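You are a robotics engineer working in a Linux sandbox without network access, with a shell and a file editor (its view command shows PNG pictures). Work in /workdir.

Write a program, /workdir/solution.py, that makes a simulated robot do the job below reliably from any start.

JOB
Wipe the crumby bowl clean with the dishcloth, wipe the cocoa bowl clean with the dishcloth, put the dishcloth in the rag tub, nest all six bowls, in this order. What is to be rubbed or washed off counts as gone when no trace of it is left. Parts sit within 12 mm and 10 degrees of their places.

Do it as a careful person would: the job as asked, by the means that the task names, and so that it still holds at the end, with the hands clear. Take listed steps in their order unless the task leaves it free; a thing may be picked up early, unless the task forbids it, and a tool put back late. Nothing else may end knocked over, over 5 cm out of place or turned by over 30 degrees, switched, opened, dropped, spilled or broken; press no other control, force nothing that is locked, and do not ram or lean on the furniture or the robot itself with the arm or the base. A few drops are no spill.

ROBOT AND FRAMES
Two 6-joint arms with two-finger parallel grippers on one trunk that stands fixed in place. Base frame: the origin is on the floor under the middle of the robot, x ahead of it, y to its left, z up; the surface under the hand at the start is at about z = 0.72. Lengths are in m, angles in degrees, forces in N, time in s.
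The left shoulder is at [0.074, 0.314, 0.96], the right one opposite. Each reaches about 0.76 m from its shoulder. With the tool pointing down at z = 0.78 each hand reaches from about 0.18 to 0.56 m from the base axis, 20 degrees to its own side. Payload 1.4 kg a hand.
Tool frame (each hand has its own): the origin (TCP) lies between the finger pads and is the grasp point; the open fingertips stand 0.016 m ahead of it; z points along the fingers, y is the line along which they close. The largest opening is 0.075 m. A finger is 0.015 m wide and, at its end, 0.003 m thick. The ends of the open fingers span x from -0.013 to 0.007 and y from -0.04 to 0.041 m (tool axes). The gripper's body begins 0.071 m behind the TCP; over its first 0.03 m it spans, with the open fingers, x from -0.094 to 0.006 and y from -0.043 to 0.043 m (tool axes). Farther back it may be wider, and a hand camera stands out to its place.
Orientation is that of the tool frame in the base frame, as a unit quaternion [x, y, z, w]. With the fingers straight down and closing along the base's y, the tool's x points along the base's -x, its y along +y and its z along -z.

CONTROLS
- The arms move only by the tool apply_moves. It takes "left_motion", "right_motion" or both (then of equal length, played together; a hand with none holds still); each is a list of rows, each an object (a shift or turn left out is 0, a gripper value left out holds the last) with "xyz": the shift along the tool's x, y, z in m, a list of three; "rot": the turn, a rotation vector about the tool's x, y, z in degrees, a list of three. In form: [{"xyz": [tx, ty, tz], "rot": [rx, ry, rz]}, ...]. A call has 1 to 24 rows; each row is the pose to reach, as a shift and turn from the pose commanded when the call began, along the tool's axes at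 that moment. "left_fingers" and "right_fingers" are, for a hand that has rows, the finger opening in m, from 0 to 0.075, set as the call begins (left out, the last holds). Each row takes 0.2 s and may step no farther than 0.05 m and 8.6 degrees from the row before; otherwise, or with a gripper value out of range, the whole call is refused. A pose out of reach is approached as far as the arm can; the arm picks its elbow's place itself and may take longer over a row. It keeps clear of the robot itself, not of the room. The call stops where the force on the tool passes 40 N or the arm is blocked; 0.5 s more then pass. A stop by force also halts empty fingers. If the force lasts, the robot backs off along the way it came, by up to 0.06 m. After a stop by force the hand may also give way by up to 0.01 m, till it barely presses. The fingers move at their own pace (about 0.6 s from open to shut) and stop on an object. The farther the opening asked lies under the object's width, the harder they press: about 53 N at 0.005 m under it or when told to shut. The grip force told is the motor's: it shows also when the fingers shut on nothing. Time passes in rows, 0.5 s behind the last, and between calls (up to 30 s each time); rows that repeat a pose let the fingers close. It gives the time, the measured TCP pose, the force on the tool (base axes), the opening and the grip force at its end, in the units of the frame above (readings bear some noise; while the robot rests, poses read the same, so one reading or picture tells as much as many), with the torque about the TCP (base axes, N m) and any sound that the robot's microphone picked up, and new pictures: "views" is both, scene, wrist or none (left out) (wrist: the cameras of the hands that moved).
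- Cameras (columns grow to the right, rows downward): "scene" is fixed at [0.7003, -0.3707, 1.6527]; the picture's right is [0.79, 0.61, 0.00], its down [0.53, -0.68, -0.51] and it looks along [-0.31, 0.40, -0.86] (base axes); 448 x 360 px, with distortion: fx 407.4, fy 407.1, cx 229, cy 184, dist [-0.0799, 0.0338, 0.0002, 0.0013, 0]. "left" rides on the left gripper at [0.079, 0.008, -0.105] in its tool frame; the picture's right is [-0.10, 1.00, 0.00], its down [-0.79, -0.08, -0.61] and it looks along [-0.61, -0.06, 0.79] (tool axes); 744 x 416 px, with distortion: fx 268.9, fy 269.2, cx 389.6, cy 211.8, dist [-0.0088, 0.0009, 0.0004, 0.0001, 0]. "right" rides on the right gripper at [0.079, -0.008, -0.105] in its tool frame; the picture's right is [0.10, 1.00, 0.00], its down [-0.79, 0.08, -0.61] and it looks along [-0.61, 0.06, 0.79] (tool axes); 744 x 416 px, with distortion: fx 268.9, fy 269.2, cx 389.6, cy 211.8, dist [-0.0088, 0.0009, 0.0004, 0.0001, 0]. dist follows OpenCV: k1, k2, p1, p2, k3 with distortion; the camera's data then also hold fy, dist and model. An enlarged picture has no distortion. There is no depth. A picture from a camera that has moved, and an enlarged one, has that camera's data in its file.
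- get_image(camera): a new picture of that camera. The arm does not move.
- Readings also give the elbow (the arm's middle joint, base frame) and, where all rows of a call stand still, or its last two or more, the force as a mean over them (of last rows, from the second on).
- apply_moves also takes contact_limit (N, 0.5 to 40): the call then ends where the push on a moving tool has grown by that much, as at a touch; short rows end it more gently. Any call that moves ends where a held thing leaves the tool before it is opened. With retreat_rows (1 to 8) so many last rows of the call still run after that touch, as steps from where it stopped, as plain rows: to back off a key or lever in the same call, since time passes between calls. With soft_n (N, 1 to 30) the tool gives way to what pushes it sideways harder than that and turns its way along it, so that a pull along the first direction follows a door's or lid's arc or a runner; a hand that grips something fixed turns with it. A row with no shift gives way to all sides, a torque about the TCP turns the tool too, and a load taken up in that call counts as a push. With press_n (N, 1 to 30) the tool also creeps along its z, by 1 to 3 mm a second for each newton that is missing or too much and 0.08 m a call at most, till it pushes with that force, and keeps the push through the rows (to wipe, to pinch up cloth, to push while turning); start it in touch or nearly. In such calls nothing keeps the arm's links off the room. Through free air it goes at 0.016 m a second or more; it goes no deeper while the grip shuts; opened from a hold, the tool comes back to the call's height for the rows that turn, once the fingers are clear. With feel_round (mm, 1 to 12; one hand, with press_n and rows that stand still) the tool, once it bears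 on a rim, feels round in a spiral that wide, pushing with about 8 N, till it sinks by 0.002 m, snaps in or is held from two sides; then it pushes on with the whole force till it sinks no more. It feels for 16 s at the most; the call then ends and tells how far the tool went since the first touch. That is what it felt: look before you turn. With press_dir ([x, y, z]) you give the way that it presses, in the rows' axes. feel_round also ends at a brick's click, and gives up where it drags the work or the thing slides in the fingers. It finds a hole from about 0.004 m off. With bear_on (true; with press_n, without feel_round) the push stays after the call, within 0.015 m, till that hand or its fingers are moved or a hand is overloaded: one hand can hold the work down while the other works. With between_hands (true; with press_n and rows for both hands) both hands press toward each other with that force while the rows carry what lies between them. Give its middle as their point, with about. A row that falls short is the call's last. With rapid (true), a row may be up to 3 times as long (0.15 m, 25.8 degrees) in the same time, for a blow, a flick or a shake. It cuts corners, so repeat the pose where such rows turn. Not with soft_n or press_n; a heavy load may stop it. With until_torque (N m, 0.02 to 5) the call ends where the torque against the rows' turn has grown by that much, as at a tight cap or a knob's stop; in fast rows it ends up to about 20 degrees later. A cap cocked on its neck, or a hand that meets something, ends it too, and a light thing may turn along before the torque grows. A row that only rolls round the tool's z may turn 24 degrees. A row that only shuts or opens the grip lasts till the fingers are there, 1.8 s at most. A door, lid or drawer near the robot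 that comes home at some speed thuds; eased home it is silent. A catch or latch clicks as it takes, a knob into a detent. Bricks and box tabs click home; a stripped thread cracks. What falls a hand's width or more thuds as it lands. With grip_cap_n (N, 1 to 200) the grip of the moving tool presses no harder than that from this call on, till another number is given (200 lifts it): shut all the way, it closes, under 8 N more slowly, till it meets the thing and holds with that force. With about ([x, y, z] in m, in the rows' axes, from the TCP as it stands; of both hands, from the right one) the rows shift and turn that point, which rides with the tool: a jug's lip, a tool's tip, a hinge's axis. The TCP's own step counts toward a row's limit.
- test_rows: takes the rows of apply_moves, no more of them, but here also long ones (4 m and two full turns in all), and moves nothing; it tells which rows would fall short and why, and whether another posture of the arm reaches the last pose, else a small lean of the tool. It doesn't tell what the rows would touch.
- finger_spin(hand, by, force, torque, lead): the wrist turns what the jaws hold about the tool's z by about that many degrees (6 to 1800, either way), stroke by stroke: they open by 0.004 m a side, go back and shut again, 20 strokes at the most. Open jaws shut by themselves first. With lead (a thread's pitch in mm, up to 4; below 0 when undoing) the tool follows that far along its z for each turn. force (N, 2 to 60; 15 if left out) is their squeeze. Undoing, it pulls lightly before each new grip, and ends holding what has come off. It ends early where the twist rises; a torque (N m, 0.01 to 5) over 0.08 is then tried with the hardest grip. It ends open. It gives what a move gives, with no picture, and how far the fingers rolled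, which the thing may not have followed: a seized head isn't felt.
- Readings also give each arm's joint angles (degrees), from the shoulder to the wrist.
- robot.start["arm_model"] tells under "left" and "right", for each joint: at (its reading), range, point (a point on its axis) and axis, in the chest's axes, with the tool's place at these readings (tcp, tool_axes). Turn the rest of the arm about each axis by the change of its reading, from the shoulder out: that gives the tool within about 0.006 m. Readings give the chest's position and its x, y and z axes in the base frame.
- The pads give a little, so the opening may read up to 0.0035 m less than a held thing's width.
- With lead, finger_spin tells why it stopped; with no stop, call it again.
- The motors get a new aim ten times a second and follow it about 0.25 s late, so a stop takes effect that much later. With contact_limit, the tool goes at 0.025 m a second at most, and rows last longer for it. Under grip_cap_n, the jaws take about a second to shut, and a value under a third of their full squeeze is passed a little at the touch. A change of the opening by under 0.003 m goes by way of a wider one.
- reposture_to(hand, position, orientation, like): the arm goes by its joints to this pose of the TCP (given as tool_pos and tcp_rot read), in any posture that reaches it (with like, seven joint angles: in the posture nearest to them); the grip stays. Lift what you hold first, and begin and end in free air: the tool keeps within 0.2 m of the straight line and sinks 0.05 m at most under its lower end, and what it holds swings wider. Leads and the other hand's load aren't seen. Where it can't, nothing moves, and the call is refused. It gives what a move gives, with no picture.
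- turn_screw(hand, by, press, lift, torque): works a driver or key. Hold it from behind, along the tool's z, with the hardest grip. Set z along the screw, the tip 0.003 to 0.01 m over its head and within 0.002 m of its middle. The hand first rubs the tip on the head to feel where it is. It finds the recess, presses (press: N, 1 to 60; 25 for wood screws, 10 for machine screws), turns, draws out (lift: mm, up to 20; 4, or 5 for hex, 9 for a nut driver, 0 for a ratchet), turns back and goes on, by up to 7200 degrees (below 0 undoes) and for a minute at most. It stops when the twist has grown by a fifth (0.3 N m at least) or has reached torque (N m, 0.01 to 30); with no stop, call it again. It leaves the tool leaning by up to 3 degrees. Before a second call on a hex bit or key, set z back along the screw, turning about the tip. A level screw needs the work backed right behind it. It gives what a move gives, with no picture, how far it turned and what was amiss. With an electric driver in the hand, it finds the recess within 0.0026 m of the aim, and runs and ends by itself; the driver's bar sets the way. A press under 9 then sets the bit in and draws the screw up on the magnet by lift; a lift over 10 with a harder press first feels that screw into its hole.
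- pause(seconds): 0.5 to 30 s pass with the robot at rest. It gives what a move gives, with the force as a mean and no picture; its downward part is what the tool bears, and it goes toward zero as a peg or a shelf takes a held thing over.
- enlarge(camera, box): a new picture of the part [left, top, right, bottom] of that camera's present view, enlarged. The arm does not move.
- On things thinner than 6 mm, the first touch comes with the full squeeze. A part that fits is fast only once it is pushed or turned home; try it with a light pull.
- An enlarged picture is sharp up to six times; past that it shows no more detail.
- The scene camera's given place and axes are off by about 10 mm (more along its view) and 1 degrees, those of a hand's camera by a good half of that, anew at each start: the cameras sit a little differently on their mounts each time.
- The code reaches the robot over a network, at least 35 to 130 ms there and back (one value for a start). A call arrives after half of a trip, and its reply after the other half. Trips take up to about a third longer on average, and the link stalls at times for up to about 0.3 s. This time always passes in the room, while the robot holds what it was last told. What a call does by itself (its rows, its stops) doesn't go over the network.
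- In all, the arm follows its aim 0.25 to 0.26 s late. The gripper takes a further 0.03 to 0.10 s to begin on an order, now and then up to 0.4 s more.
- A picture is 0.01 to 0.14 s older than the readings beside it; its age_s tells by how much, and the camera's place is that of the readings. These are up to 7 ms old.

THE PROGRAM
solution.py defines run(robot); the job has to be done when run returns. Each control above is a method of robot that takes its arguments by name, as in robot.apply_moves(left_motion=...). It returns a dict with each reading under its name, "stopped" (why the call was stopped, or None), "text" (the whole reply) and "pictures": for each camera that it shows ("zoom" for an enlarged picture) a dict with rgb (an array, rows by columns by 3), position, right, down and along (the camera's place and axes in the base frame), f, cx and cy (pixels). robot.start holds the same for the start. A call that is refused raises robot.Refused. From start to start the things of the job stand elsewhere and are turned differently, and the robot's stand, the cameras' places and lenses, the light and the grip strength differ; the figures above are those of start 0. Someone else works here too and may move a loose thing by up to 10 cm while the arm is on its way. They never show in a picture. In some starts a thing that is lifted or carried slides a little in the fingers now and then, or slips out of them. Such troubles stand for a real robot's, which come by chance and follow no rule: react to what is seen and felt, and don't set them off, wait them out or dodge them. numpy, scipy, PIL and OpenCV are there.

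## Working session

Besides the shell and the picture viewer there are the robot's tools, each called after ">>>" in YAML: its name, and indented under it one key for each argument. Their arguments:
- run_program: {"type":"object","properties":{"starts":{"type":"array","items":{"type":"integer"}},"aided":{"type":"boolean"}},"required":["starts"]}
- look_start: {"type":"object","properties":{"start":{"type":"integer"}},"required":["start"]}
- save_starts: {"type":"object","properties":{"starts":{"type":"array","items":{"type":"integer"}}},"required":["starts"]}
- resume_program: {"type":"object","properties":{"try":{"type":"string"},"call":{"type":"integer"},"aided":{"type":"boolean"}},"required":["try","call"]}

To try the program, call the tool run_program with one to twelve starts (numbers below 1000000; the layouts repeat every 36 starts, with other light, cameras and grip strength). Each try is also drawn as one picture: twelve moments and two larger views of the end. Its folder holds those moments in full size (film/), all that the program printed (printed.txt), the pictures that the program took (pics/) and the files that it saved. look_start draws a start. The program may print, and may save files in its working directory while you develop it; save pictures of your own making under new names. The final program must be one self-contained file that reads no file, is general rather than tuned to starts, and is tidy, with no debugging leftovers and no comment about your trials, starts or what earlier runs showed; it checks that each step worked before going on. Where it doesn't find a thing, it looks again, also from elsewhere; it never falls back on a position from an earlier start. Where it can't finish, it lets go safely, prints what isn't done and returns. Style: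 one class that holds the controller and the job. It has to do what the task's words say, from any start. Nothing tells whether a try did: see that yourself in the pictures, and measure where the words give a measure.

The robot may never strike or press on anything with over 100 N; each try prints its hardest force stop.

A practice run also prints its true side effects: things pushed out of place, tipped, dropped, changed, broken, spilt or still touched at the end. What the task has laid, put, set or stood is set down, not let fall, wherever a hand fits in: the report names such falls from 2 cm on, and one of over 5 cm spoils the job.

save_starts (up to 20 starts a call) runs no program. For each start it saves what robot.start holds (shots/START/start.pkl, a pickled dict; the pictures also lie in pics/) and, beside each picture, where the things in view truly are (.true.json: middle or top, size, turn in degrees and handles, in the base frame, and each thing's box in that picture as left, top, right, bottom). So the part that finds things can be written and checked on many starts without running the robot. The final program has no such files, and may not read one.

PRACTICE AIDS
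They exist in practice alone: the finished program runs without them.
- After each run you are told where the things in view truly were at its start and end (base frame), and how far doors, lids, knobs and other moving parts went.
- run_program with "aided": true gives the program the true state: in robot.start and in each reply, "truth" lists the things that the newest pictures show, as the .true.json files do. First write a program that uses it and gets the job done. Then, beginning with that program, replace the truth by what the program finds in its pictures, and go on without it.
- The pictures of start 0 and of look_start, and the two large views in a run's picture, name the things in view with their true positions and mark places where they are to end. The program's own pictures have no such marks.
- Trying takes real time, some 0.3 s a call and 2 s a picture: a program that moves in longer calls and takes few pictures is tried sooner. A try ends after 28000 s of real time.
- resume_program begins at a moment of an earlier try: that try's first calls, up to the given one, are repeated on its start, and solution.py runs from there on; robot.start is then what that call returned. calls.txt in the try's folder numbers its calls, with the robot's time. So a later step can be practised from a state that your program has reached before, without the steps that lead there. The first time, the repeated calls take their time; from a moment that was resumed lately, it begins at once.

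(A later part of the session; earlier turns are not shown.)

View /workdir/dev/sheet0.png

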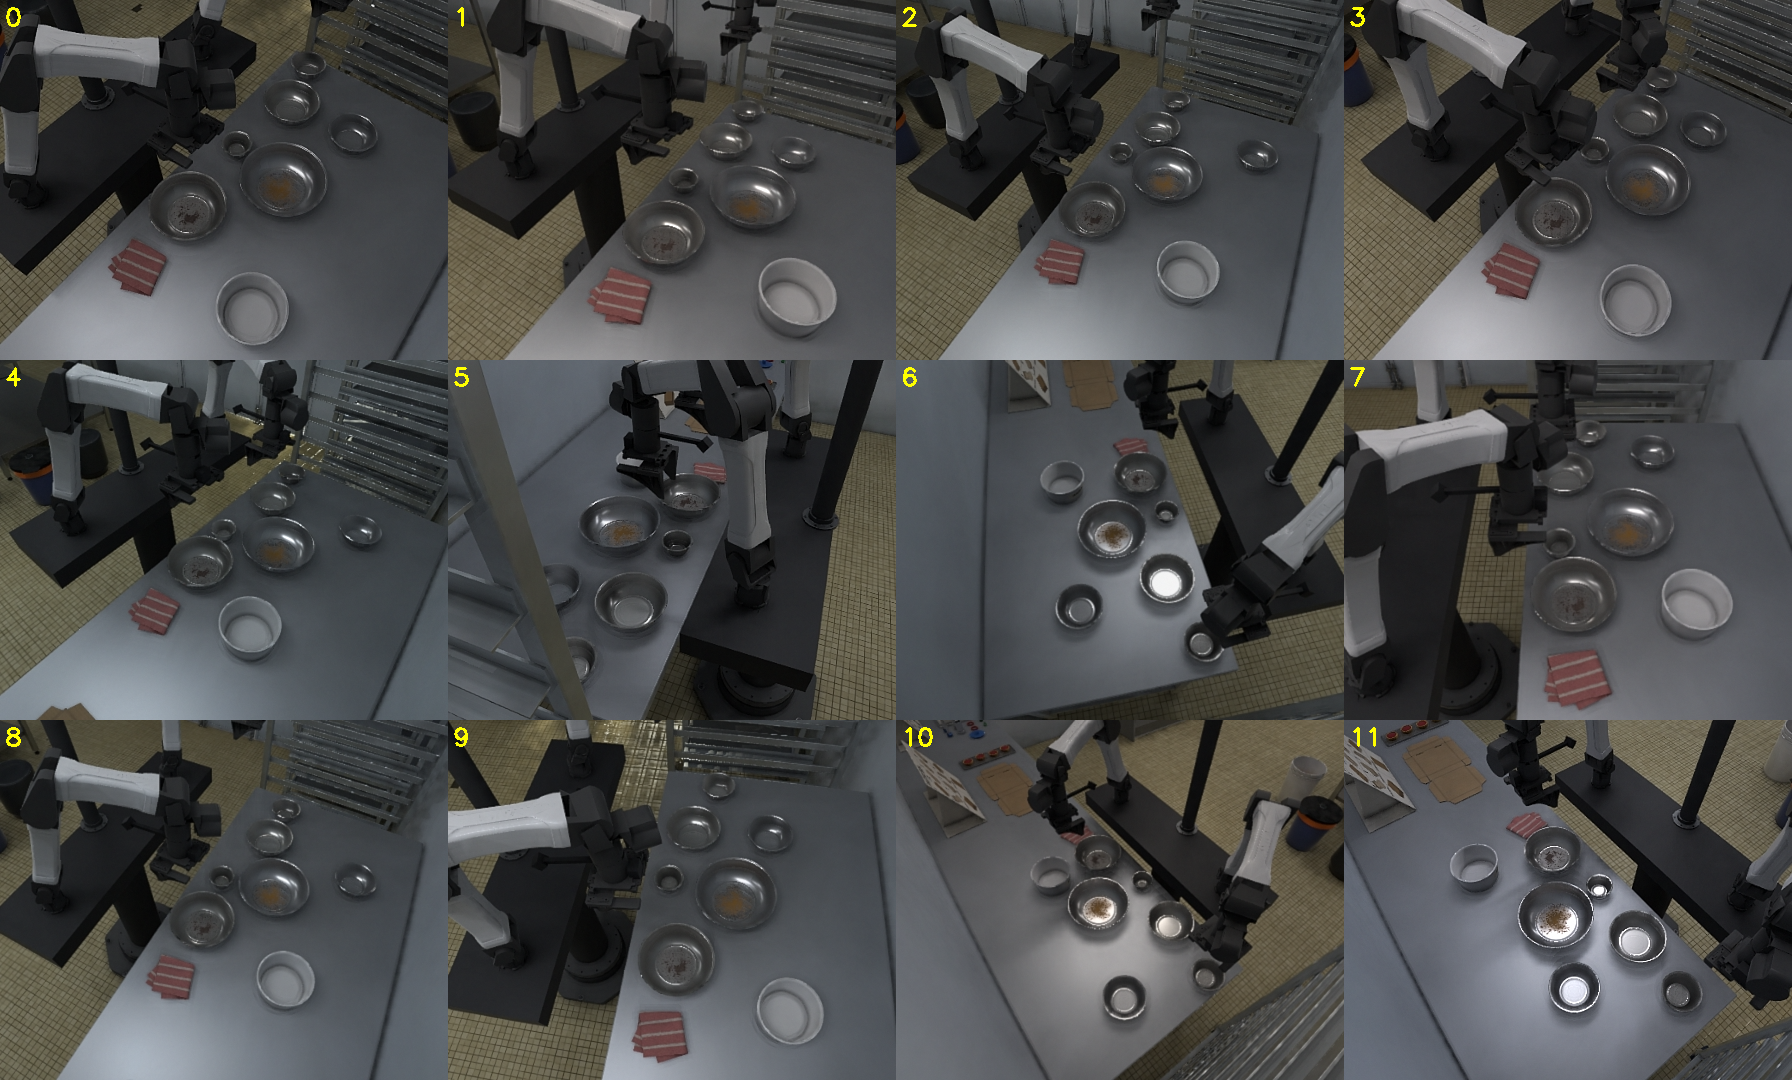

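View /workdir/dev/sheet1.png

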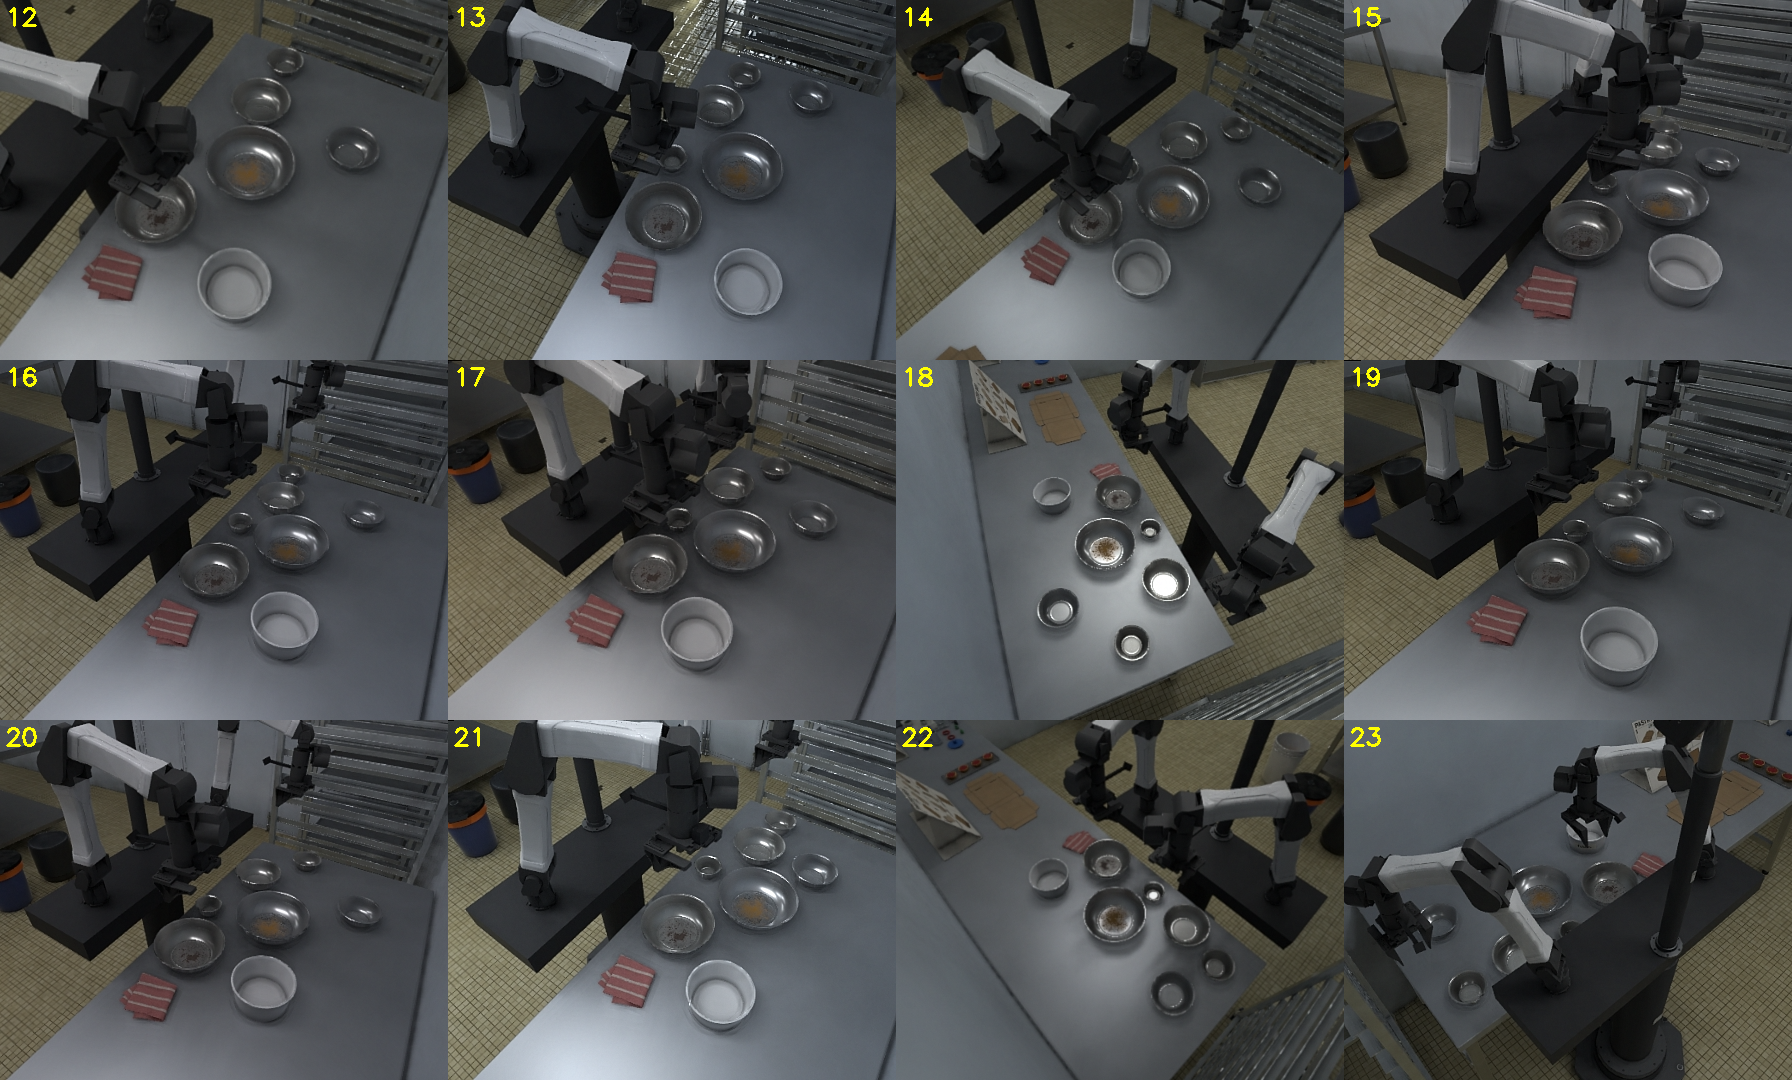

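View /workdir/dev/sheet2.png

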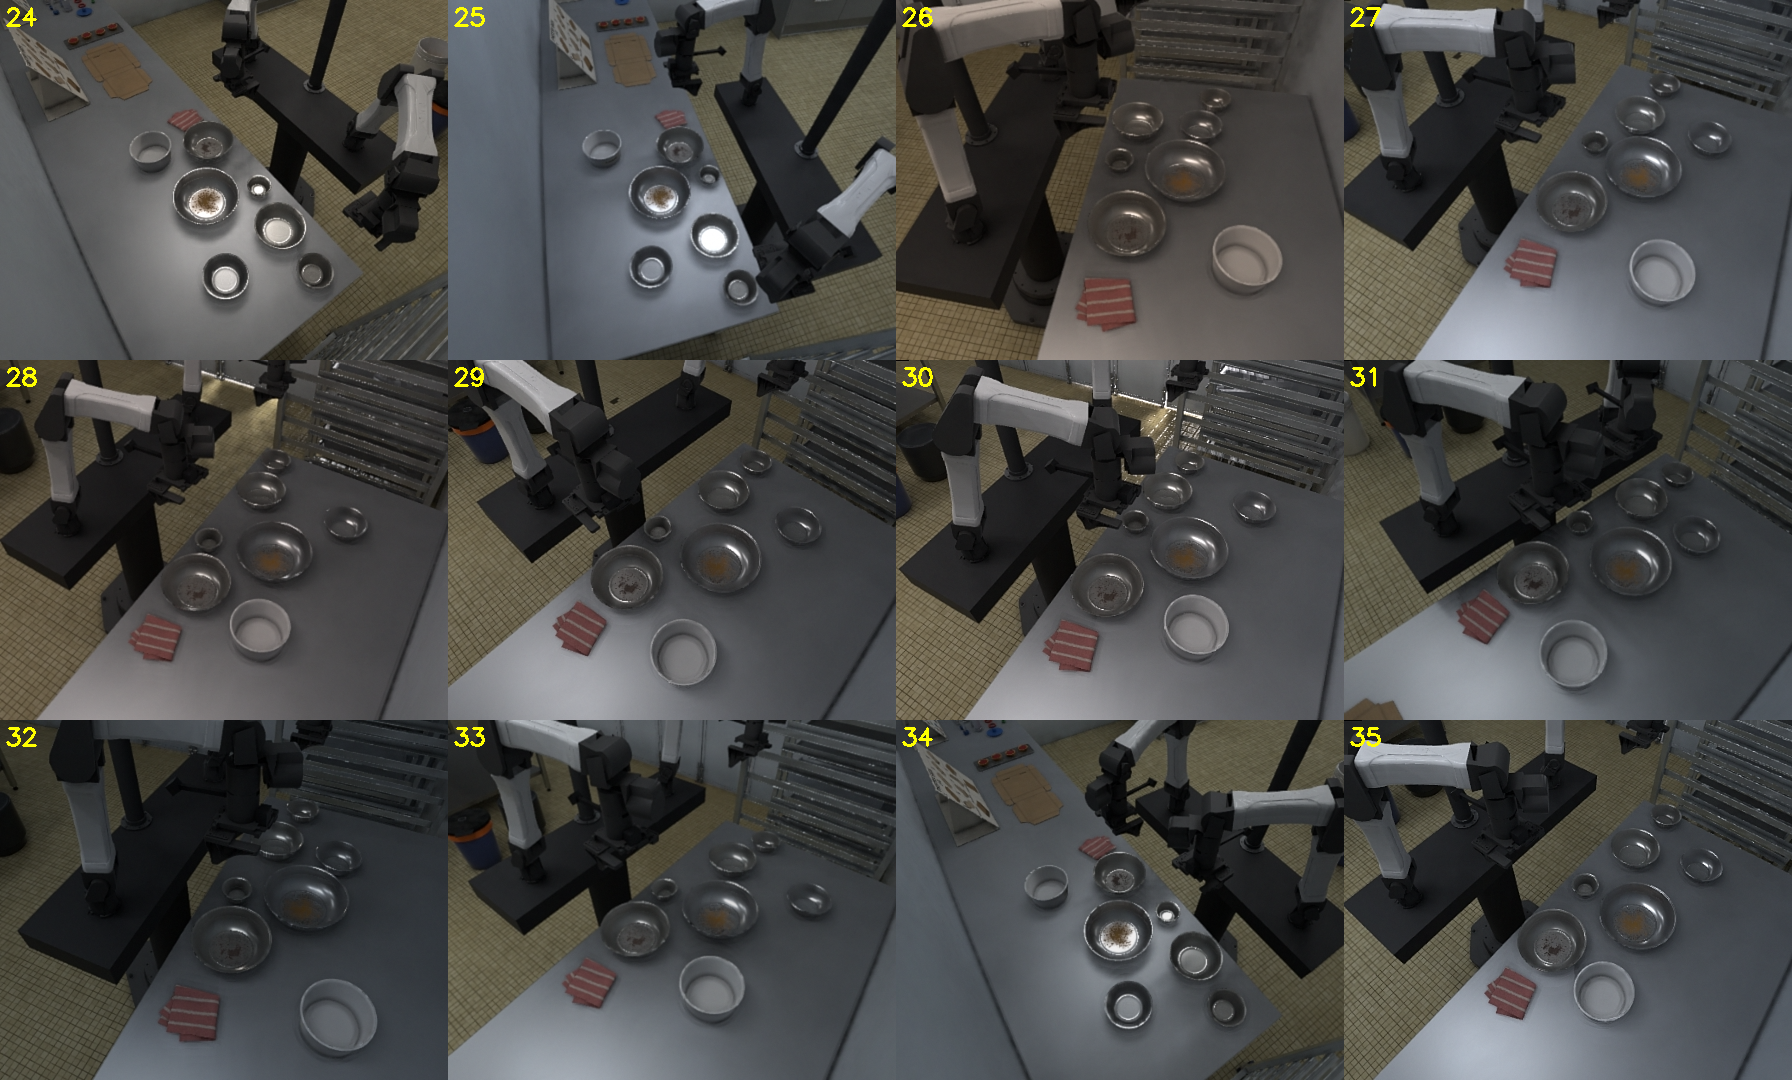

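```bash
cd /workdir; cat > solution.py <<'E'
import numpy as np, pickle
from scipy.spatial.transform import Rotation as Rot
def run(robot):
    s=robot.start
    print([k for k in s], [m for m in dir(robot) if not m.startswith('_')])
    print(s['truth'])
    r=robot.enlarge(camera='scene',box=[235,135,335,225]); print(r['text']); print({k:(v if k!='rgb' else v.shape) for k,v in r['pictures']['zoom'].items()})
    r=robot.enlarge(camera='scene',box=[140,165,235,245]);print({k:(v if k!='rgb' else v.shape) for k,v in r['pictures']['zoom'].items()})
    r=robot.enlarge(camera='scene',box=[100,230,175,300]);print({k:(v if k!='rgb' else v.shape) for k,v in r['pictures']['zoom'].items()})
    r=robot.enlarge(camera='scene',box=[0,0,448,360]);print({k:(v if k!='rgb' else v.shape) for k,v in r['pictures']['zoom'].items()})
    r=robot.enlarge(camera='right',box=[280,40,460,220]);print({k:(v if k!='rgb' else v.shape) for k,v in r['pictures']['zoom'].items()})
    r=robot.enlarge(camera='right',box=[160,30,290,170]);print({k:(v if k!='rgb' else v.shape) for k,v in r['pictures']['zoom'].items()})
    r=robot.test_rows(right_motion=[{'xyz':[-0.3,0.1,0.2]}]); print(r)
    r=robot.apply_moves(right_motion=[{'xyz':[-0.015*i,0.016*i,0]} for i in range(1,11)],views='both'); print(r['text']); print(r.keys())
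    r=robot.apply_moves(right_motion=[{'xyz':[0,0,0]}]*3,right_fingers=0.0,views='wrist'); print(r['text'])
    r=robot.enlarge(camera='right',box=[300,40,500,240]);print({k:(v if k!='rgb' else v.shape) for k,v in r['pictures']['zoom'].items()})
E
```

```text
(no output)
```

>>> run_program:
  starts: [0]
  aided: true

```text
start 0: the program ran to its end; ended at 4 s after 10 calls; force stops 0; side effects: none; picture: runs/004_start0/film.png
truly, at the start (base frame, m): dishcloth middle [0.315, -0.248, 0.725]; crumby bowl middle [0.463, 0.14, 0.75], turned -90.0 degrees; cocoa bowl middle [0.32, -0.067, 0.747], turned -93.0 degrees; rag tub top [0.597, -0.177, 0.724], turned -101.0 degrees; prep bowl middle [0.33, 0.384, 0.745], turned -85.0 degrees; prep bowl middle [0.529, 0.393, 0.743], turned -55.0 degrees; prep bowl middle [0.281, 0.559, 0.74], turned 157.0 degrees; prep bowl middle [0.293, 0.167, 0.738], turned -86.0 degrees; rag tub middle [0.597, -0.177, 0.758], turned -101.0 degrees
truly, at the end (base frame, m): dishcloth middle [0.315, -0.248, 0.725]; crumby bowl middle [0.463, 0.14, 0.75], turned -90.0 degrees; cocoa bowl middle [0.32, -0.067, 0.747], turned -93.0 degrees; rag tub top [0.597, -0.177, 0.724], turned -101.0 degrees; prep bowl middle [0.33, 0.384, 0.745], turned -85.0 degrees; prep bowl middle [0.529, 0.393, 0.743], turned -55.0 degrees; prep bowl middle [0.281, 0.559, 0.74], turned 157.0 degrees; prep bowl middle [0.293, 0.167, 0.738], turned -86.0 degrees; rag tub middle [0.597, -0.177, 0.758], turned -101.0 degrees
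time: 2.2
left_tool_pos: [0.2796, 0.5736, 0.9555]
left_tcp_rot: [-0.003, 1.0, 0.012, 0.0]
left_force: [0.0, -0.2, -0.1]
left_torque: [0.01, 0.02, 0.01]
left_gripper_width: 0.0748
left_grip_force: 0.0
left_joint angles: [-45.6, 23.1, 0.0, 82.2, 73.6, 91.0, -45.3]
left_elbow: [0.1463, 0.3884, 1.2011]
right_tool_pos: [0.3391, 0.0416, 0.9601]
right_tcp_rot: [-0.004, 0.999, 0.027, 0.018]
right_force: [-4.2, -6.2, -2.7]
right_torque: [0.2, -0.13, 0.04]
right_gripper_width: 0.0749
right_grip_force: 0.1
right_joint angles: [46.4, 45.8, 0.0, 44.7, 85.8, 89.3, 46.0]
right_elbow: [0.2064, -0.1456, 1.1406]
right hand out of reach, approached as far as the arm can: row 5 (row 5: joint 4 at its end (1 is at the shoulder); short by 0.02 m and 0.0 degrees)
right joints allow a turn about the tool's z of: [70.0, 0.0]
chest position: [0.0, 0.0001, 0.9601]
chest axes: [[1.0, 0.0, 0.0], [0.0, 1.0, 0.0], [0.0, 0.0, 1.0]]
dict_keys(['stopped', 'text', 'time', 'left_tool_pos', 'left_tcp_rot', 'left_force', 'left_torque', 'left_gripper_width', 'left_grip_force', 'left_joint angles', 'left_elbow', 'right_tool_pos', 'right_tcp_rot', 'right_force', 'right_torque', 'right_gripper_width', 'right_grip_force', 'right_joint angles', 'right_elbow', 'right hand out of reach, approached as far as the arm can', "right joints allow a turn about the tool's z of", 'chest position', 'chest axes', 'truth', 'pictures'])
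time: 4.2
left_tool_pos: [0.2796, 0.5736, 0.9555]
left_tcp_rot: [-0.003, 1.0, 0.012, 0.0]
left_force: [-0.2, -0.8, -0.6]
left_mean force: [0.05, -0.05, 0.06]
left_torque: [0.03, -0.01, -0.03]
left_gripper_width: 0.0748
left_grip_force: 0.1
left_joint angles: [-45.6, 23.1, 0.0, 82.2, 73.6, 91.0, -45.3]
left_elbow: [0.1463, 0.3884, 1.2011]
right_tool_pos: [0.3382, 0.0407, 0.9584]
right_tcp_rot: [-0.004, 1.0, 0.025, 0.016]
right_force: [-1.5, -2.2, -0.8]
right_mean force: [-0.78, -1.08, -0.65]
right_torque: [0.12, -0.09, 0.07]
right_gripper_width: 0.0001
right_grip_force: 40.8
right_joint angles: [46.4, 45.9, 0.0, 45.1, 85.8, 89.4, 46.0]
right_elbow: [0.2064, -0.1456, 1.1406]
right joints allow a turn about the tool's z of: [70.0, 0.0]
chest position: [0.0, 0.0001, 0.9601]
chest axes: [[1.0, 0.0, 0.0], [0.0, 1.0, 0.0], [0.0, 0.0, 1.0]]
{'position': array([0.255 , 0.0278, 1.06  ]), 'right': array([-0.1056,  0.9934,  0.0463]), 'down': array([0.7676, 0.0518, 0.639 ]), 'along': array([ 0.6322,  0.103 , -0.7679]), 'f': 558.5, 'cx': 350.2, 'cy': 358.4, 'age_s': 0.097, 'rgb': (417, 744, 3)}
```

```bash
cd /workdir; ls -R runs/004_start0; cat runs/004_start0/calls.txt | cut -c1-200; cut -c1-600 runs/004_start0/printed.txt | head -30; cd runs/004_start0/pics; python -c "
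import cv2,glob,numpy as np
fs=sorted(glob.glob('*zoom*.png'))
ims=[cv2.imread(f) for f in fs]
print([(f,i.shape) for f,i in zip(fs,ims)])
ims=[cv2.copyMakeBorder(i,0,max(0,417-i.shape[0]),0,max(0,744-i.shape[1]),0)[:417,:744] for i in ims]
ims+= [np.zeros_like(ims[0])]*(8-len(ims))
cv2.imwrite('/workdir/dev/a.png',np.vstack([np.hstack(ims[i:i+2]) for i in range(0,8,2)]))
"
```

```text
runs/004_start0:
calls.txt
film
film.png
pics
printed.txt
solution.py

runs/004_start0/film:
00_0s.png
01_0s.png
02_0s.png
03_2s.png
04_2s.png
05_2s.png
06_2s.png
07_2s.png
08_2s.png
09_4s.png
10_4s.png
11_4s.png

runs/004_start0/pics:
000_left.json
000_left.png
000_right.json
000_right.png
000_scene.json
000_scene.png
001_zoom.json
001_zoom.png
002_zoom.json
002_zoom.png
003_zoom.json
003_zoom.png
004_zoom.json
004_zoom.png
005_zoom.json
005_zoom.png
006_zoom.json
006_zoom.png
008_right.json
008_right.png
008_scene.json
008_scene.png
009_right.json
009_right.png
010_zoom.json
010_zoom.png
1 0.1 s enlarge
2 0.2 s enlarge
3 0.2 s enlarge
4 0.3 s enlarge
5 0.4 s enlarge
6 0.5 s enlarge
7 0.6 s test_rows
8 2.2 s apply_moves
9 4.2 s apply_moves
10 4.2 s enlarge
['stopped', 'text', 'time', 'left_tool_pos', 'left_tcp_rot', 'left_force', 'left_torque', 'left_gripper_width', 'left_grip_force', 'left_joint angles', 'left_elbow', 'right_tool_pos', 'right_tcp_rot', 'right_force', 'right_torque', 'right_gripper_width', 'right_grip_force', 'right_joint angles', 'right_elbow', 'chest position', 'chest axes', 'truth', 'pictures', 'arm_model'] ['Refused', 'start']
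[{'name': 'dishcloth', 'centre': [0.315, -0.248, 0.725], 'corners': [[0.359, -0.195, 0.733], [0.256, -0.205, 0.727], [0.258, -0.298, 0.721], [0.389, -0.285, 0.724]], 'top_z': 0.735}, {'name': 'crumby bowl', 'centre': [0.463, 0.14, 0.75], 'size': [0.221, 0.221, 0.059], 'yaw': -90.0, 'tilt': 0, 'foot_top_z': [0.72, 0.779]}, {'name': 'cocoa bowl', 'centre': [0.32, -0.067, 0.747], 'size': [0.191, 0.191, 0.054], 'yaw': -93.0, 'tilt': 0, 'foot_top_z': [0.72, 0.775]}, {'name': 'rag tub', 'top': [0.597, -0.177, 0.724], 'size': [0.094, 0.094], 'yaw': -101.0}, {'name': 'prep bowl', 'centre': [0.33, 0.38
3.96 times; it has an f, cx and cy of its own
{'position': array([ 0.7003, -0.3707,  1.6527]), 'right': array([0.7915, 0.6111, 0.    ]), 'down': array([ 0.5263, -0.6816, -0.5084]), 'along': array([-0.3107,  0.4024, -0.8611]), 'f': 1612.4, 'cx': 1.2, 'cy': 195.1, 'age_s': 0.104, 'rgb': (358, 448, 3)}
{'position': array([ 0.7003, -0.3707,  1.6527]), 'right': array([0.7915, 0.6111, 0.    ]), 'down': array([ 0.5263, -0.6816, -0.5084]), 'along': array([-0.3107,  0.4024, -0.8611]), 'f': 1813.8, 'cx': 410.0, 'cy': 84.8, 'age_s': 0.107, 'rgb': (358, 448, 3)}
{'position': array([ 0.7003, -0.3707,  1.6527]), 'right': array([0.7915, 0.6111, 0.    ]), 'down': array([ 0.5263, -0.6816, -0.5084]), 'along': array([-0.3107,  0.4024, -0.8611]), 'f': 2037.8, 'cx': 686.9, 'cy': -230.9, 'age_s': 0.097, 'rgb': (358, 448, 3)}
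{'position': array([ 0.7003, -0.3707,  1.6527]), 'right': array([0.7915, 0.6111, 0.    ]), 'down': array([ 0.5263, -0.6816, -0.5084]), 'along': array([-0.3107,  0.4024, -0.8611]), 'f': 391.0, 'cx': 229.7, 'cy': 183.3, 'age_s': 0.11, 'rgb': (358, 448, 3)}
{'position': array([ 0.1913, -0.0392,  1.0602]), 'right': array([-0.1024,  0.9945,  0.0204]), 'down': array([0.7853, 0.0682, 0.6155]), 'along': array([ 0.6107,  0.079 , -0.7879]), 'f': 620.1, 'cx': 417.4, 'cy': 398.0, 'age_s': 0.099, 'rgb': (417, 744, 3)}
{'position': array([ 0.1913, -0.0392,  1.0602]), 'right': array([-0.1024,  0.9945,  0.0204]), 'down': array([0.7853, 0.0682, 0.6155]), 'along': array([ 0.6107,  0.079 , -0.7879]), 'f': 790.7, 'cx': 859.7, 'cy': 539.8, 'age_s': 0.089, 'rgb': (417, 744, 3)}
{'stopped': None, 'text': 'right hand would fall short: row 1 (row 1: joint 4 at its end (1 is at the shoulder); short by 0.181 m and 0.0 degrees; no clear posture reaches the last pose from here)', 'right hand would fall short': 'row 1 (row 1: joint 4 at its end (1 is at the shoulder); short by 0.181 m and 0.0 degrees; no clear posture reaches the last pose from here)', 'truth': [{'name': 'dishcloth', 'centre': [0.315, -0.248, 0.725], 'corners': [[0.359, -0.195, 0.733], [0.256, -0.205, 0.727], [0.258, -0.298, 0.721], [0.389, -0.285, 0.724]], 'top_z': 0.735}, {'name': 'crumby bowl', 'centre': 
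time: 2.2
left_tool_pos: [0.2796, 0.5736, 0.9555]
left_tcp_rot: [-0.003, 1.0, 0.012, 0.0]
left_force: [0.0, -0.2, -0.1]
left_torque: [0.01, 0.02, 0.01]
left_gripper_width: 0.0748
left_grip_force: 0.0
left_joint angles: [-45.6, 23.1, 0.0, 82.2, 73.6, 91.0, -45.3]
left_elbow: [0.1463, 0.3884, 1.2011]
right_tool_pos: [0.3391, 0.0416, 0.9601]
right_tcp_rot: [-0.004, 0.999, 0.027, 0.018]
right_force: [-4.2, -6.2, -2.7]
right_torque: [0.2, -0.13, 0.04]
right_gripper_width: 0.0749
right_grip_force: 0.1
right_joint angles: [46.4, 45.8, 0.0, 44.7, 85.8, 89.3, 46.0]
right_elbow: [0.2064, -0.1456, 1.1406]
right hand out of reach, approached as far as the arm can: row 5 (row 5: joint 4 at its end (1 is at the shoulder); short by 0.02 m and 0.0 degrees)
right joints allow a turn about the tool's z of: [70.0, 0.0]
chest position: [0.0, 0.0001, 0.9601]
[('001_zoom.png', (358, 448, 3)), ('002_zoom.png', (358, 448, 3)), ('003_zoom.png', (358, 448, 3)), ('004_zoom.png', (358, 448, 3)), ('005_zoom.png', (417, 744, 3)), ('006_zoom.png', (417, 744, 3)), ('010_zoom.png', (417, 744, 3))]
```

View /workdir/dev/a.png

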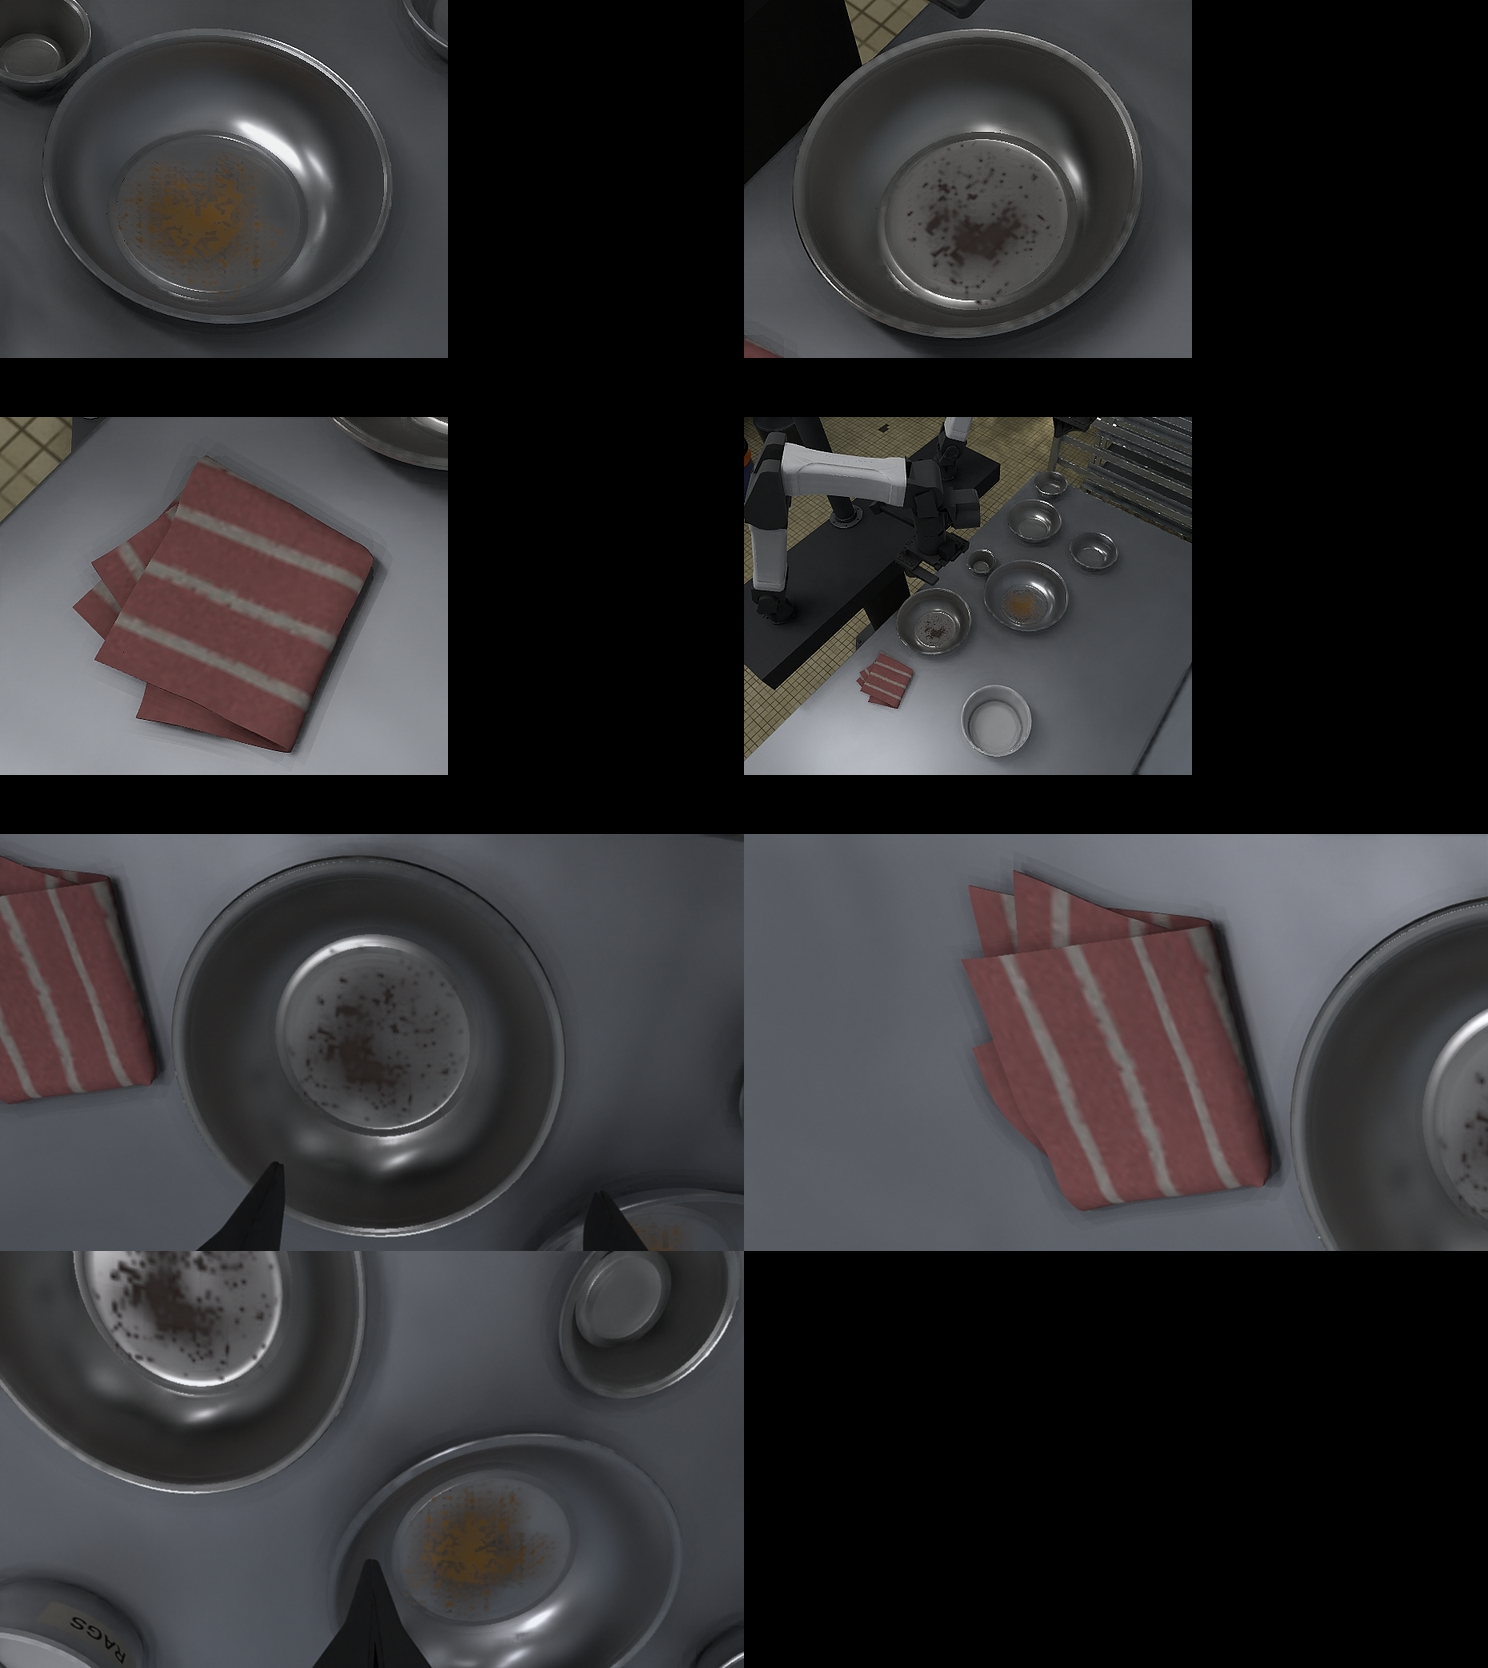

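```bash
cd /workdir; cat > dev/kin.py <<'E'
import numpy as np
from scipy.spatial.transform import Rotation as Rot
class Arm:
    def __init__(self,model,chest):
        keep=[i for i,r in enumerate(model['range']) if r[1]>r[0]]
        self.keep=keep
        self.q0=np.radians(np.array(model['at'])[keep])
        self.lim=np.radians(np.array(model['range'])[keep])
        self.pts=np.array(model['point'])[keep]+chest
        ax=np.array(model['axis'])[keep]; self.ax=ax/np.linalg.norm(ax,axis=1)[:,None]
        self.p0=np.array(model['tcp'])+chest
        self.R0=Rot.from_matrix(np.array(model['tool_axes']).T).as_matrix()
    def fk(self,q,full=False):
        R=np.eye(3);t=np.zeros(3);P=[];A=[]
        for a,c,d in zip(self.ax,self.pts,q-self.q0):
            P.append(R@c+t);A.append(R@a)
            K=np.array([[0,-a[2],a[1]],[a[2],0,-a[0]],[-a[1],a[0],0]])
            Q=np.eye(3)+np.sin(d)*K+(1-np.cos(d))*K@K
            t=t+R@(c-Q@c);R=R@Q
        p=R@self.p0+t
        return (p,R@self.R0,np.array(P),np.array(A)) if full else (p,R@self.R0)
    def ik(self,p,R,q=None,margin=0.0):
        q=self.q0.copy() if q is None else q.copy()
        for it in range(80):
            pp,RR,P,A=self.fk(q,True)
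            e=np.r_[p-pp,0.3*Rot.from_matrix(R@RR.T).as_rotvec()]
            if np.linalg.norm(e)<2e-4: return q,True
            J=np.vstack([np.cross(A,pp-P).T,0.3*A.T])
            dq=J.T@np.linalg.solve(J@J.T+1e-4*np.eye(6),e)
            dq*=min(1,0.4/np.abs(dq).max())
            q=np.clip(q+dq,self.lim[:,0]+margin,self.lim[:,1]-margin)
        return q,False
DOWN=np.diag([-1.,1,-1])
def pose(yaw,tilt=0,tilt_dir=None):
    R=Rot.from_euler('z',yaw,degrees=True).as_matrix()@DOWN
    a=np.radians(yaw if tilt_dir is None else tilt_dir)
    return Rot.from_rotvec(np.radians(tilt)*np.array([np.sin(a),-np.cos(a),0])).as_matrix()@R
if __name__=='__main__':
    import pickle
    d=pickle.load(open('shots/0/start.pkl','rb'))
    arm=Arm(d['arm_model']['right'],np.array(d['chest position']))
    print(arm.fk(np.radians([46.4,45.9,45.1,85.8,89.4,46.0]))[0])
    print(np.round(arm.fk(np.radians([0,0,90,0,90,0]),True)[2],4),arm.fk(np.radians([0,0,90,0,90,0])))
    for z in [0.725,0.77,0.82,0.87,0.92,0.97,1.02]:
        out=[]
        for tilt in [-30,-15,0,10,20,30,40,50,60]:
            ok=[r for r in np.arange(0.1,0.85,0.01) if arm.ik(np.array([0.06+r,-0.3,z]),pose(0,tilt),np.radians([0,40,70,40,90,0]),np.radians(3))[1]]
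            out.append(f"{tilt}:{min(ok):.2f}-{max(ok):.2f}" if ok else f"{tilt}:-")
        print(z,*out)
E
python dev/kin.py
```

```text
[0.33817925 0.04066977 0.95831915]
[[ 0.06   -0.2999  0.9192]
 [ 0.08   -0.2999  0.9601]
 [ 0.08   -0.2999  1.2241]
 [ 0.325  -0.2998  1.2842]
 [ 0.399  -0.2999  1.3236]
 [ 0.4343 -0.2999  1.2842]] (array([ 0.56531277, -0.29990326,  1.24014666]), array([[ 1.95685385e-04, -1.05026840e-05,  9.99999981e-01],
       [ 7.97093410e-05,  9.99999997e-01,  1.04870863e-05],
       [-9.99999978e-01,  7.97072873e-05,  1.95686222e-04]]))
0.725 -30:0.10-0.35 -15:0.10-0.42 0:0.10-0.49 10:0.12-0.53 20:0.16-0.57 30:0.20-0.61 40:0.24-0.65 50:0.27-0.69 60:0.36-0.71
0.77 -30:0.10-0.34 -15:0.10-0.42 0:0.10-0.48 10:0.11-0.53 20:0.15-0.57 30:0.20-0.61 40:0.24-0.65 50:0.28-0.69 60:0.31-0.72
0.82 -30:0.10-0.32 -15:0.10-0.40 0:0.10-0.48 10:0.10-0.52 20:0.10-0.56 30:0.15-0.61 40:0.21-0.65 50:0.27-0.69 60:0.31-0.72
0.87 -30:0.10-0.28 -15:0.10-0.37 0:0.10-0.46 10:0.10-0.51 20:0.10-0.55 30:0.10-0.59 40:0.11-0.64 50:0.16-0.68 60:0.28-0.71
0.92 -30:0.10-0.21 -15:0.10-0.32 0:0.10-0.43 10:0.10-0.49 20:0.10-0.53 30:0.10-0.58 40:0.10-0.62 50:0.14-0.67 60:0.18-0.70
0.97 -30:- -15:0.11-0.22 0:0.10-0.38 10:0.10-0.45 20:0.10-0.51 30:0.10-0.55 40:0.10-0.60 50:0.10-0.65 60:0.15-0.69
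1.02 -30:- -15:- 0:0.20-0.26 10:0.12-0.39 20:0.10-0.47 30:0.10-0.52 40:0.10-0.57 50:0.10-0.62 60:0.11-0.67
```

```bash
cd /workdir; cat > dev/base.py <<'E'
import numpy as np, pickle, cv2
from scipy.spatial.transform import Rotation as Rot
DOWN=np.diag([-1.,1,-1])
def pose(yaw,tilt=0,tilt_dir=None):
    R=Rot.from_euler('z',yaw,degrees=True).as_matrix()@DOWN
    a=np.radians(yaw if tilt_dir is None else tilt_dir)
    return Rot.from_rotvec(np.radians(tilt)*np.array([np.sin(a),-np.cos(a),0])).as_matrix()@R
class X:
    def __init__(s,robot):
        s.robot=robot; s.r=dict(robot.start); s.log=[]; s.truth=robot.start.get('truth')
    def call(s,name,tag='',**k):
        r=getattr(s.robot,name)(**k)
        if r.get('truth'): s.truth=r['truth']
        if 'time' in r and 'left_tool_pos' in r: s.r=r
        s.log.append((name,tag,k,r))
        return r
    def save(s):
        pickle.dump(s.log,open('log.pkl','wb'))
    def thing(s,name,size=None):
        for t in s.truth:
            if t['name']==name and 'centre' in t and (size is None or abs(t['size'][0]-size)<0.008): return t
    def at(s,h):
        return np.array(s.r[h+'_tool_pos']),Rot.from_quat(s.r[h+'_tcp_rot']).as_matrix()
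    def rows(s,h,way,step=0.03,turn=6):
        p0,R0=s.at(h); p,R=p0,R0; rows=[]
        for q,Q in way:
            Q=R if Q is None else Q; q=np.array(q,float)
            rv=Rot.from_matrix(R.T@Q).as_rotvec()
            n=max(1,int(np.ceil(max(np.linalg.norm(q-p)/step,np.degrees(np.linalg.norm(rv))/turn))))
            for i in range(1,n+1):
                pi=p+(q-p)*i/n; Ri=R@Rot.from_rotvec(rv*i/n).as_matrix()
                rows.append({'xyz':(R0.T@(pi-p0)).tolist(),'rot':np.degrees(Rot.from_matrix(R0.T@Ri).as_rotvec()).tolist()})
            p,R=q,Q
        return rows
    def go(s,h,p,R=None,step=0.03,fingers=None,tag='',hold=0,**k):
        rows=s.rows(h,[(p,R)],step)
        while len(rows)+hold>24:
            s.call('apply_moves',**{h+'_motion':rows[:20]}); rows=s.rows(h,[(p,R)],step)
        if fingers is not None: k[h+'_fingers']=fingers
        r=s.call('apply_moves',tag,**{h+'_motion':rows+[rows[-1]]*hold},**k)
        s.show(h,tag,p,R)
        return r
    def show(s,h,tag='',p=None,R=None):
        r=s.r; q,Q=s.at(h)
        e='' if p is None else np.round((q-p)*1000,1)
        a='' if R is None else np.round(np.degrees(Rot.from_matrix(Q@R.T).as_rotvec()),1)
        extra={k:v for k,v in r.items() if k not in ('text','pictures','truth','time','stopped') and not k.startswith(('left_','right_','chest','left joints','right joints'))}
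        print(len(s.log),tag,h,'t',r['time'],q,'err',e,a,'F',r[h+'_force'],'w',r[h+'_gripper_width'],r[h+'_grip_force'],r['stopped'] or '',extra or '')
    def grip(s,h,w,n=4,tag='grip',**k):
        r=s.call('apply_moves',tag,**{h+'_motion':[{'xyz':[0,0,0]}]*n,h+'_fingers':w},**k); s.show(h,tag); return r
    def zoom(s,p,half=0.1,cam='scene',tag='zoom'):
        c=s.robot.start['pictures'][cam] if cam=='scene' else s.call('get_image',camera=cam)['pictures'][cam]
        d=np.array(p)-c['position']; z=d@c['along']; u=c['cx']+c['f']*(d@c['right'])/z; v=c['cy']+c['f']*(d@c['down'])/z; hh=c['f']*half/z
        H,W=c['rgb'].shape[:2]
        return s.call('enlarge',tag,camera=cam,box=[int(max(0,u-hh)),int(max(0,v-hh)),int(min(W,u+hh)),int(min(H,v+hh))])
E
cat > dev/e1.py <<'E'
def run(robot):
    x=X(robot)
    try:
        c=np.array(x.thing('dishcloth')['centre']); b=np.array(x.thing('cocoa bowl')['centre'])
        h='right'
        x.go(h,[c[0],c[1],0.83],pose(0),fingers=0.06,views='wrist')
        x.go(h,[c[0],c[1],0.76],pose(0),views='wrist')
        x.go(h,[c[0],c[1],0.76],pose(0))
        x.go(h,[c[0],c[1],0.715],pose(0),step=0.005,contact_limit=4,tag='touch')
        x.call('apply_moves',right_motion=[{'xyz':[0,0,0]}]*5,press_n=5,views='wrist'); x.show(h,'press')
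        x.zoom(c)
        x.call('apply_moves',right_motion=[{'xyz':[0,0,0]}]*7,press_n=5,right_fingers=0.0,views='wrist'); x.show(h,'pinch')
        x.zoom(c)
        x.go(h,[c[0],c[1],0.87],pose(0),views='wrist')
        print(x.thing('dishcloth'))
        x.zoom([c[0],c[1],0.84])
        x.go(h,[b[0],b[1],0.87],pose(0),views='wrist')
        x.go(h,[b[0],b[1],0.77],pose(0))
        x.go(h,[b[0],b[1],0.72],pose(0),step=0.005,contact_limit=4,tag='touch')
        x.call('apply_moves',right_motion=[{'xyz':[0,0,0]}]*5,press_n=5,views='wrist'); x.show(h,'press')
        x.zoom(b,0.12)
        for k in range(2):
            rows=[{'xyz':[0.025*min(1,i/4,(24-i)/4)*np.cos(i*np.pi/5),0.025*min(1,i/4,(24-i)/4)*np.sin(i*np.pi/5),0]} for i in range(1,25)]
            x.call('apply_moves',right_motion=rows,press_n=5,views='wrist'); x.show(h,'wipe')
            x.zoom(b,0.12); print(x.thing('cocoa bowl'))
        x.go(h,[b[0],b[1],0.88],pose(0))
        x.go(h,[c[0],c[1],0.88],pose(0))
        x.zoom(b,0.12); print(x.thing('cocoa bowl'))
    finally: x.save()
E
cat > dev/mos.py <<'E'
import sys,glob,cv2,numpy as np,os
# usage: mos.py out ncol width files...
out,nc,w=sys.argv[1],int(sys.argv[2]),int(sys.argv[3]); fs=sys.argv[4:]
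h=int(w*0.68); ims=[]
for f in fs:
    i=cv2.imread(f); k=min(w/i.shape[1],h/i.shape[0]); i=cv2.resize(i,None,fx=k,fy=k,interpolation=cv2.INTER_AREA)[:h,:w]
    i=np.clip((i/255.)**0.75*255,0,255).astype(np.uint8)
    i=cv2.copyMakeBorder(i,0,h-i.shape[0],0,w-i.shape[1],0); cv2.putText(i,os.path.basename(f)[:-4],(3,14),0,0.45,(0,255,255),1); ims.append(i)
ims+=[np.zeros_like(ims[0])]*(-len(ims)%nc)
cv2.imwrite(out,np.vstack([np.hstack(ims[i:i+nc]) for i in range(0,len(ims),nc)]))
E
cat dev/base.py dev/e1.py > solution.py
```

```text
(no output)
```

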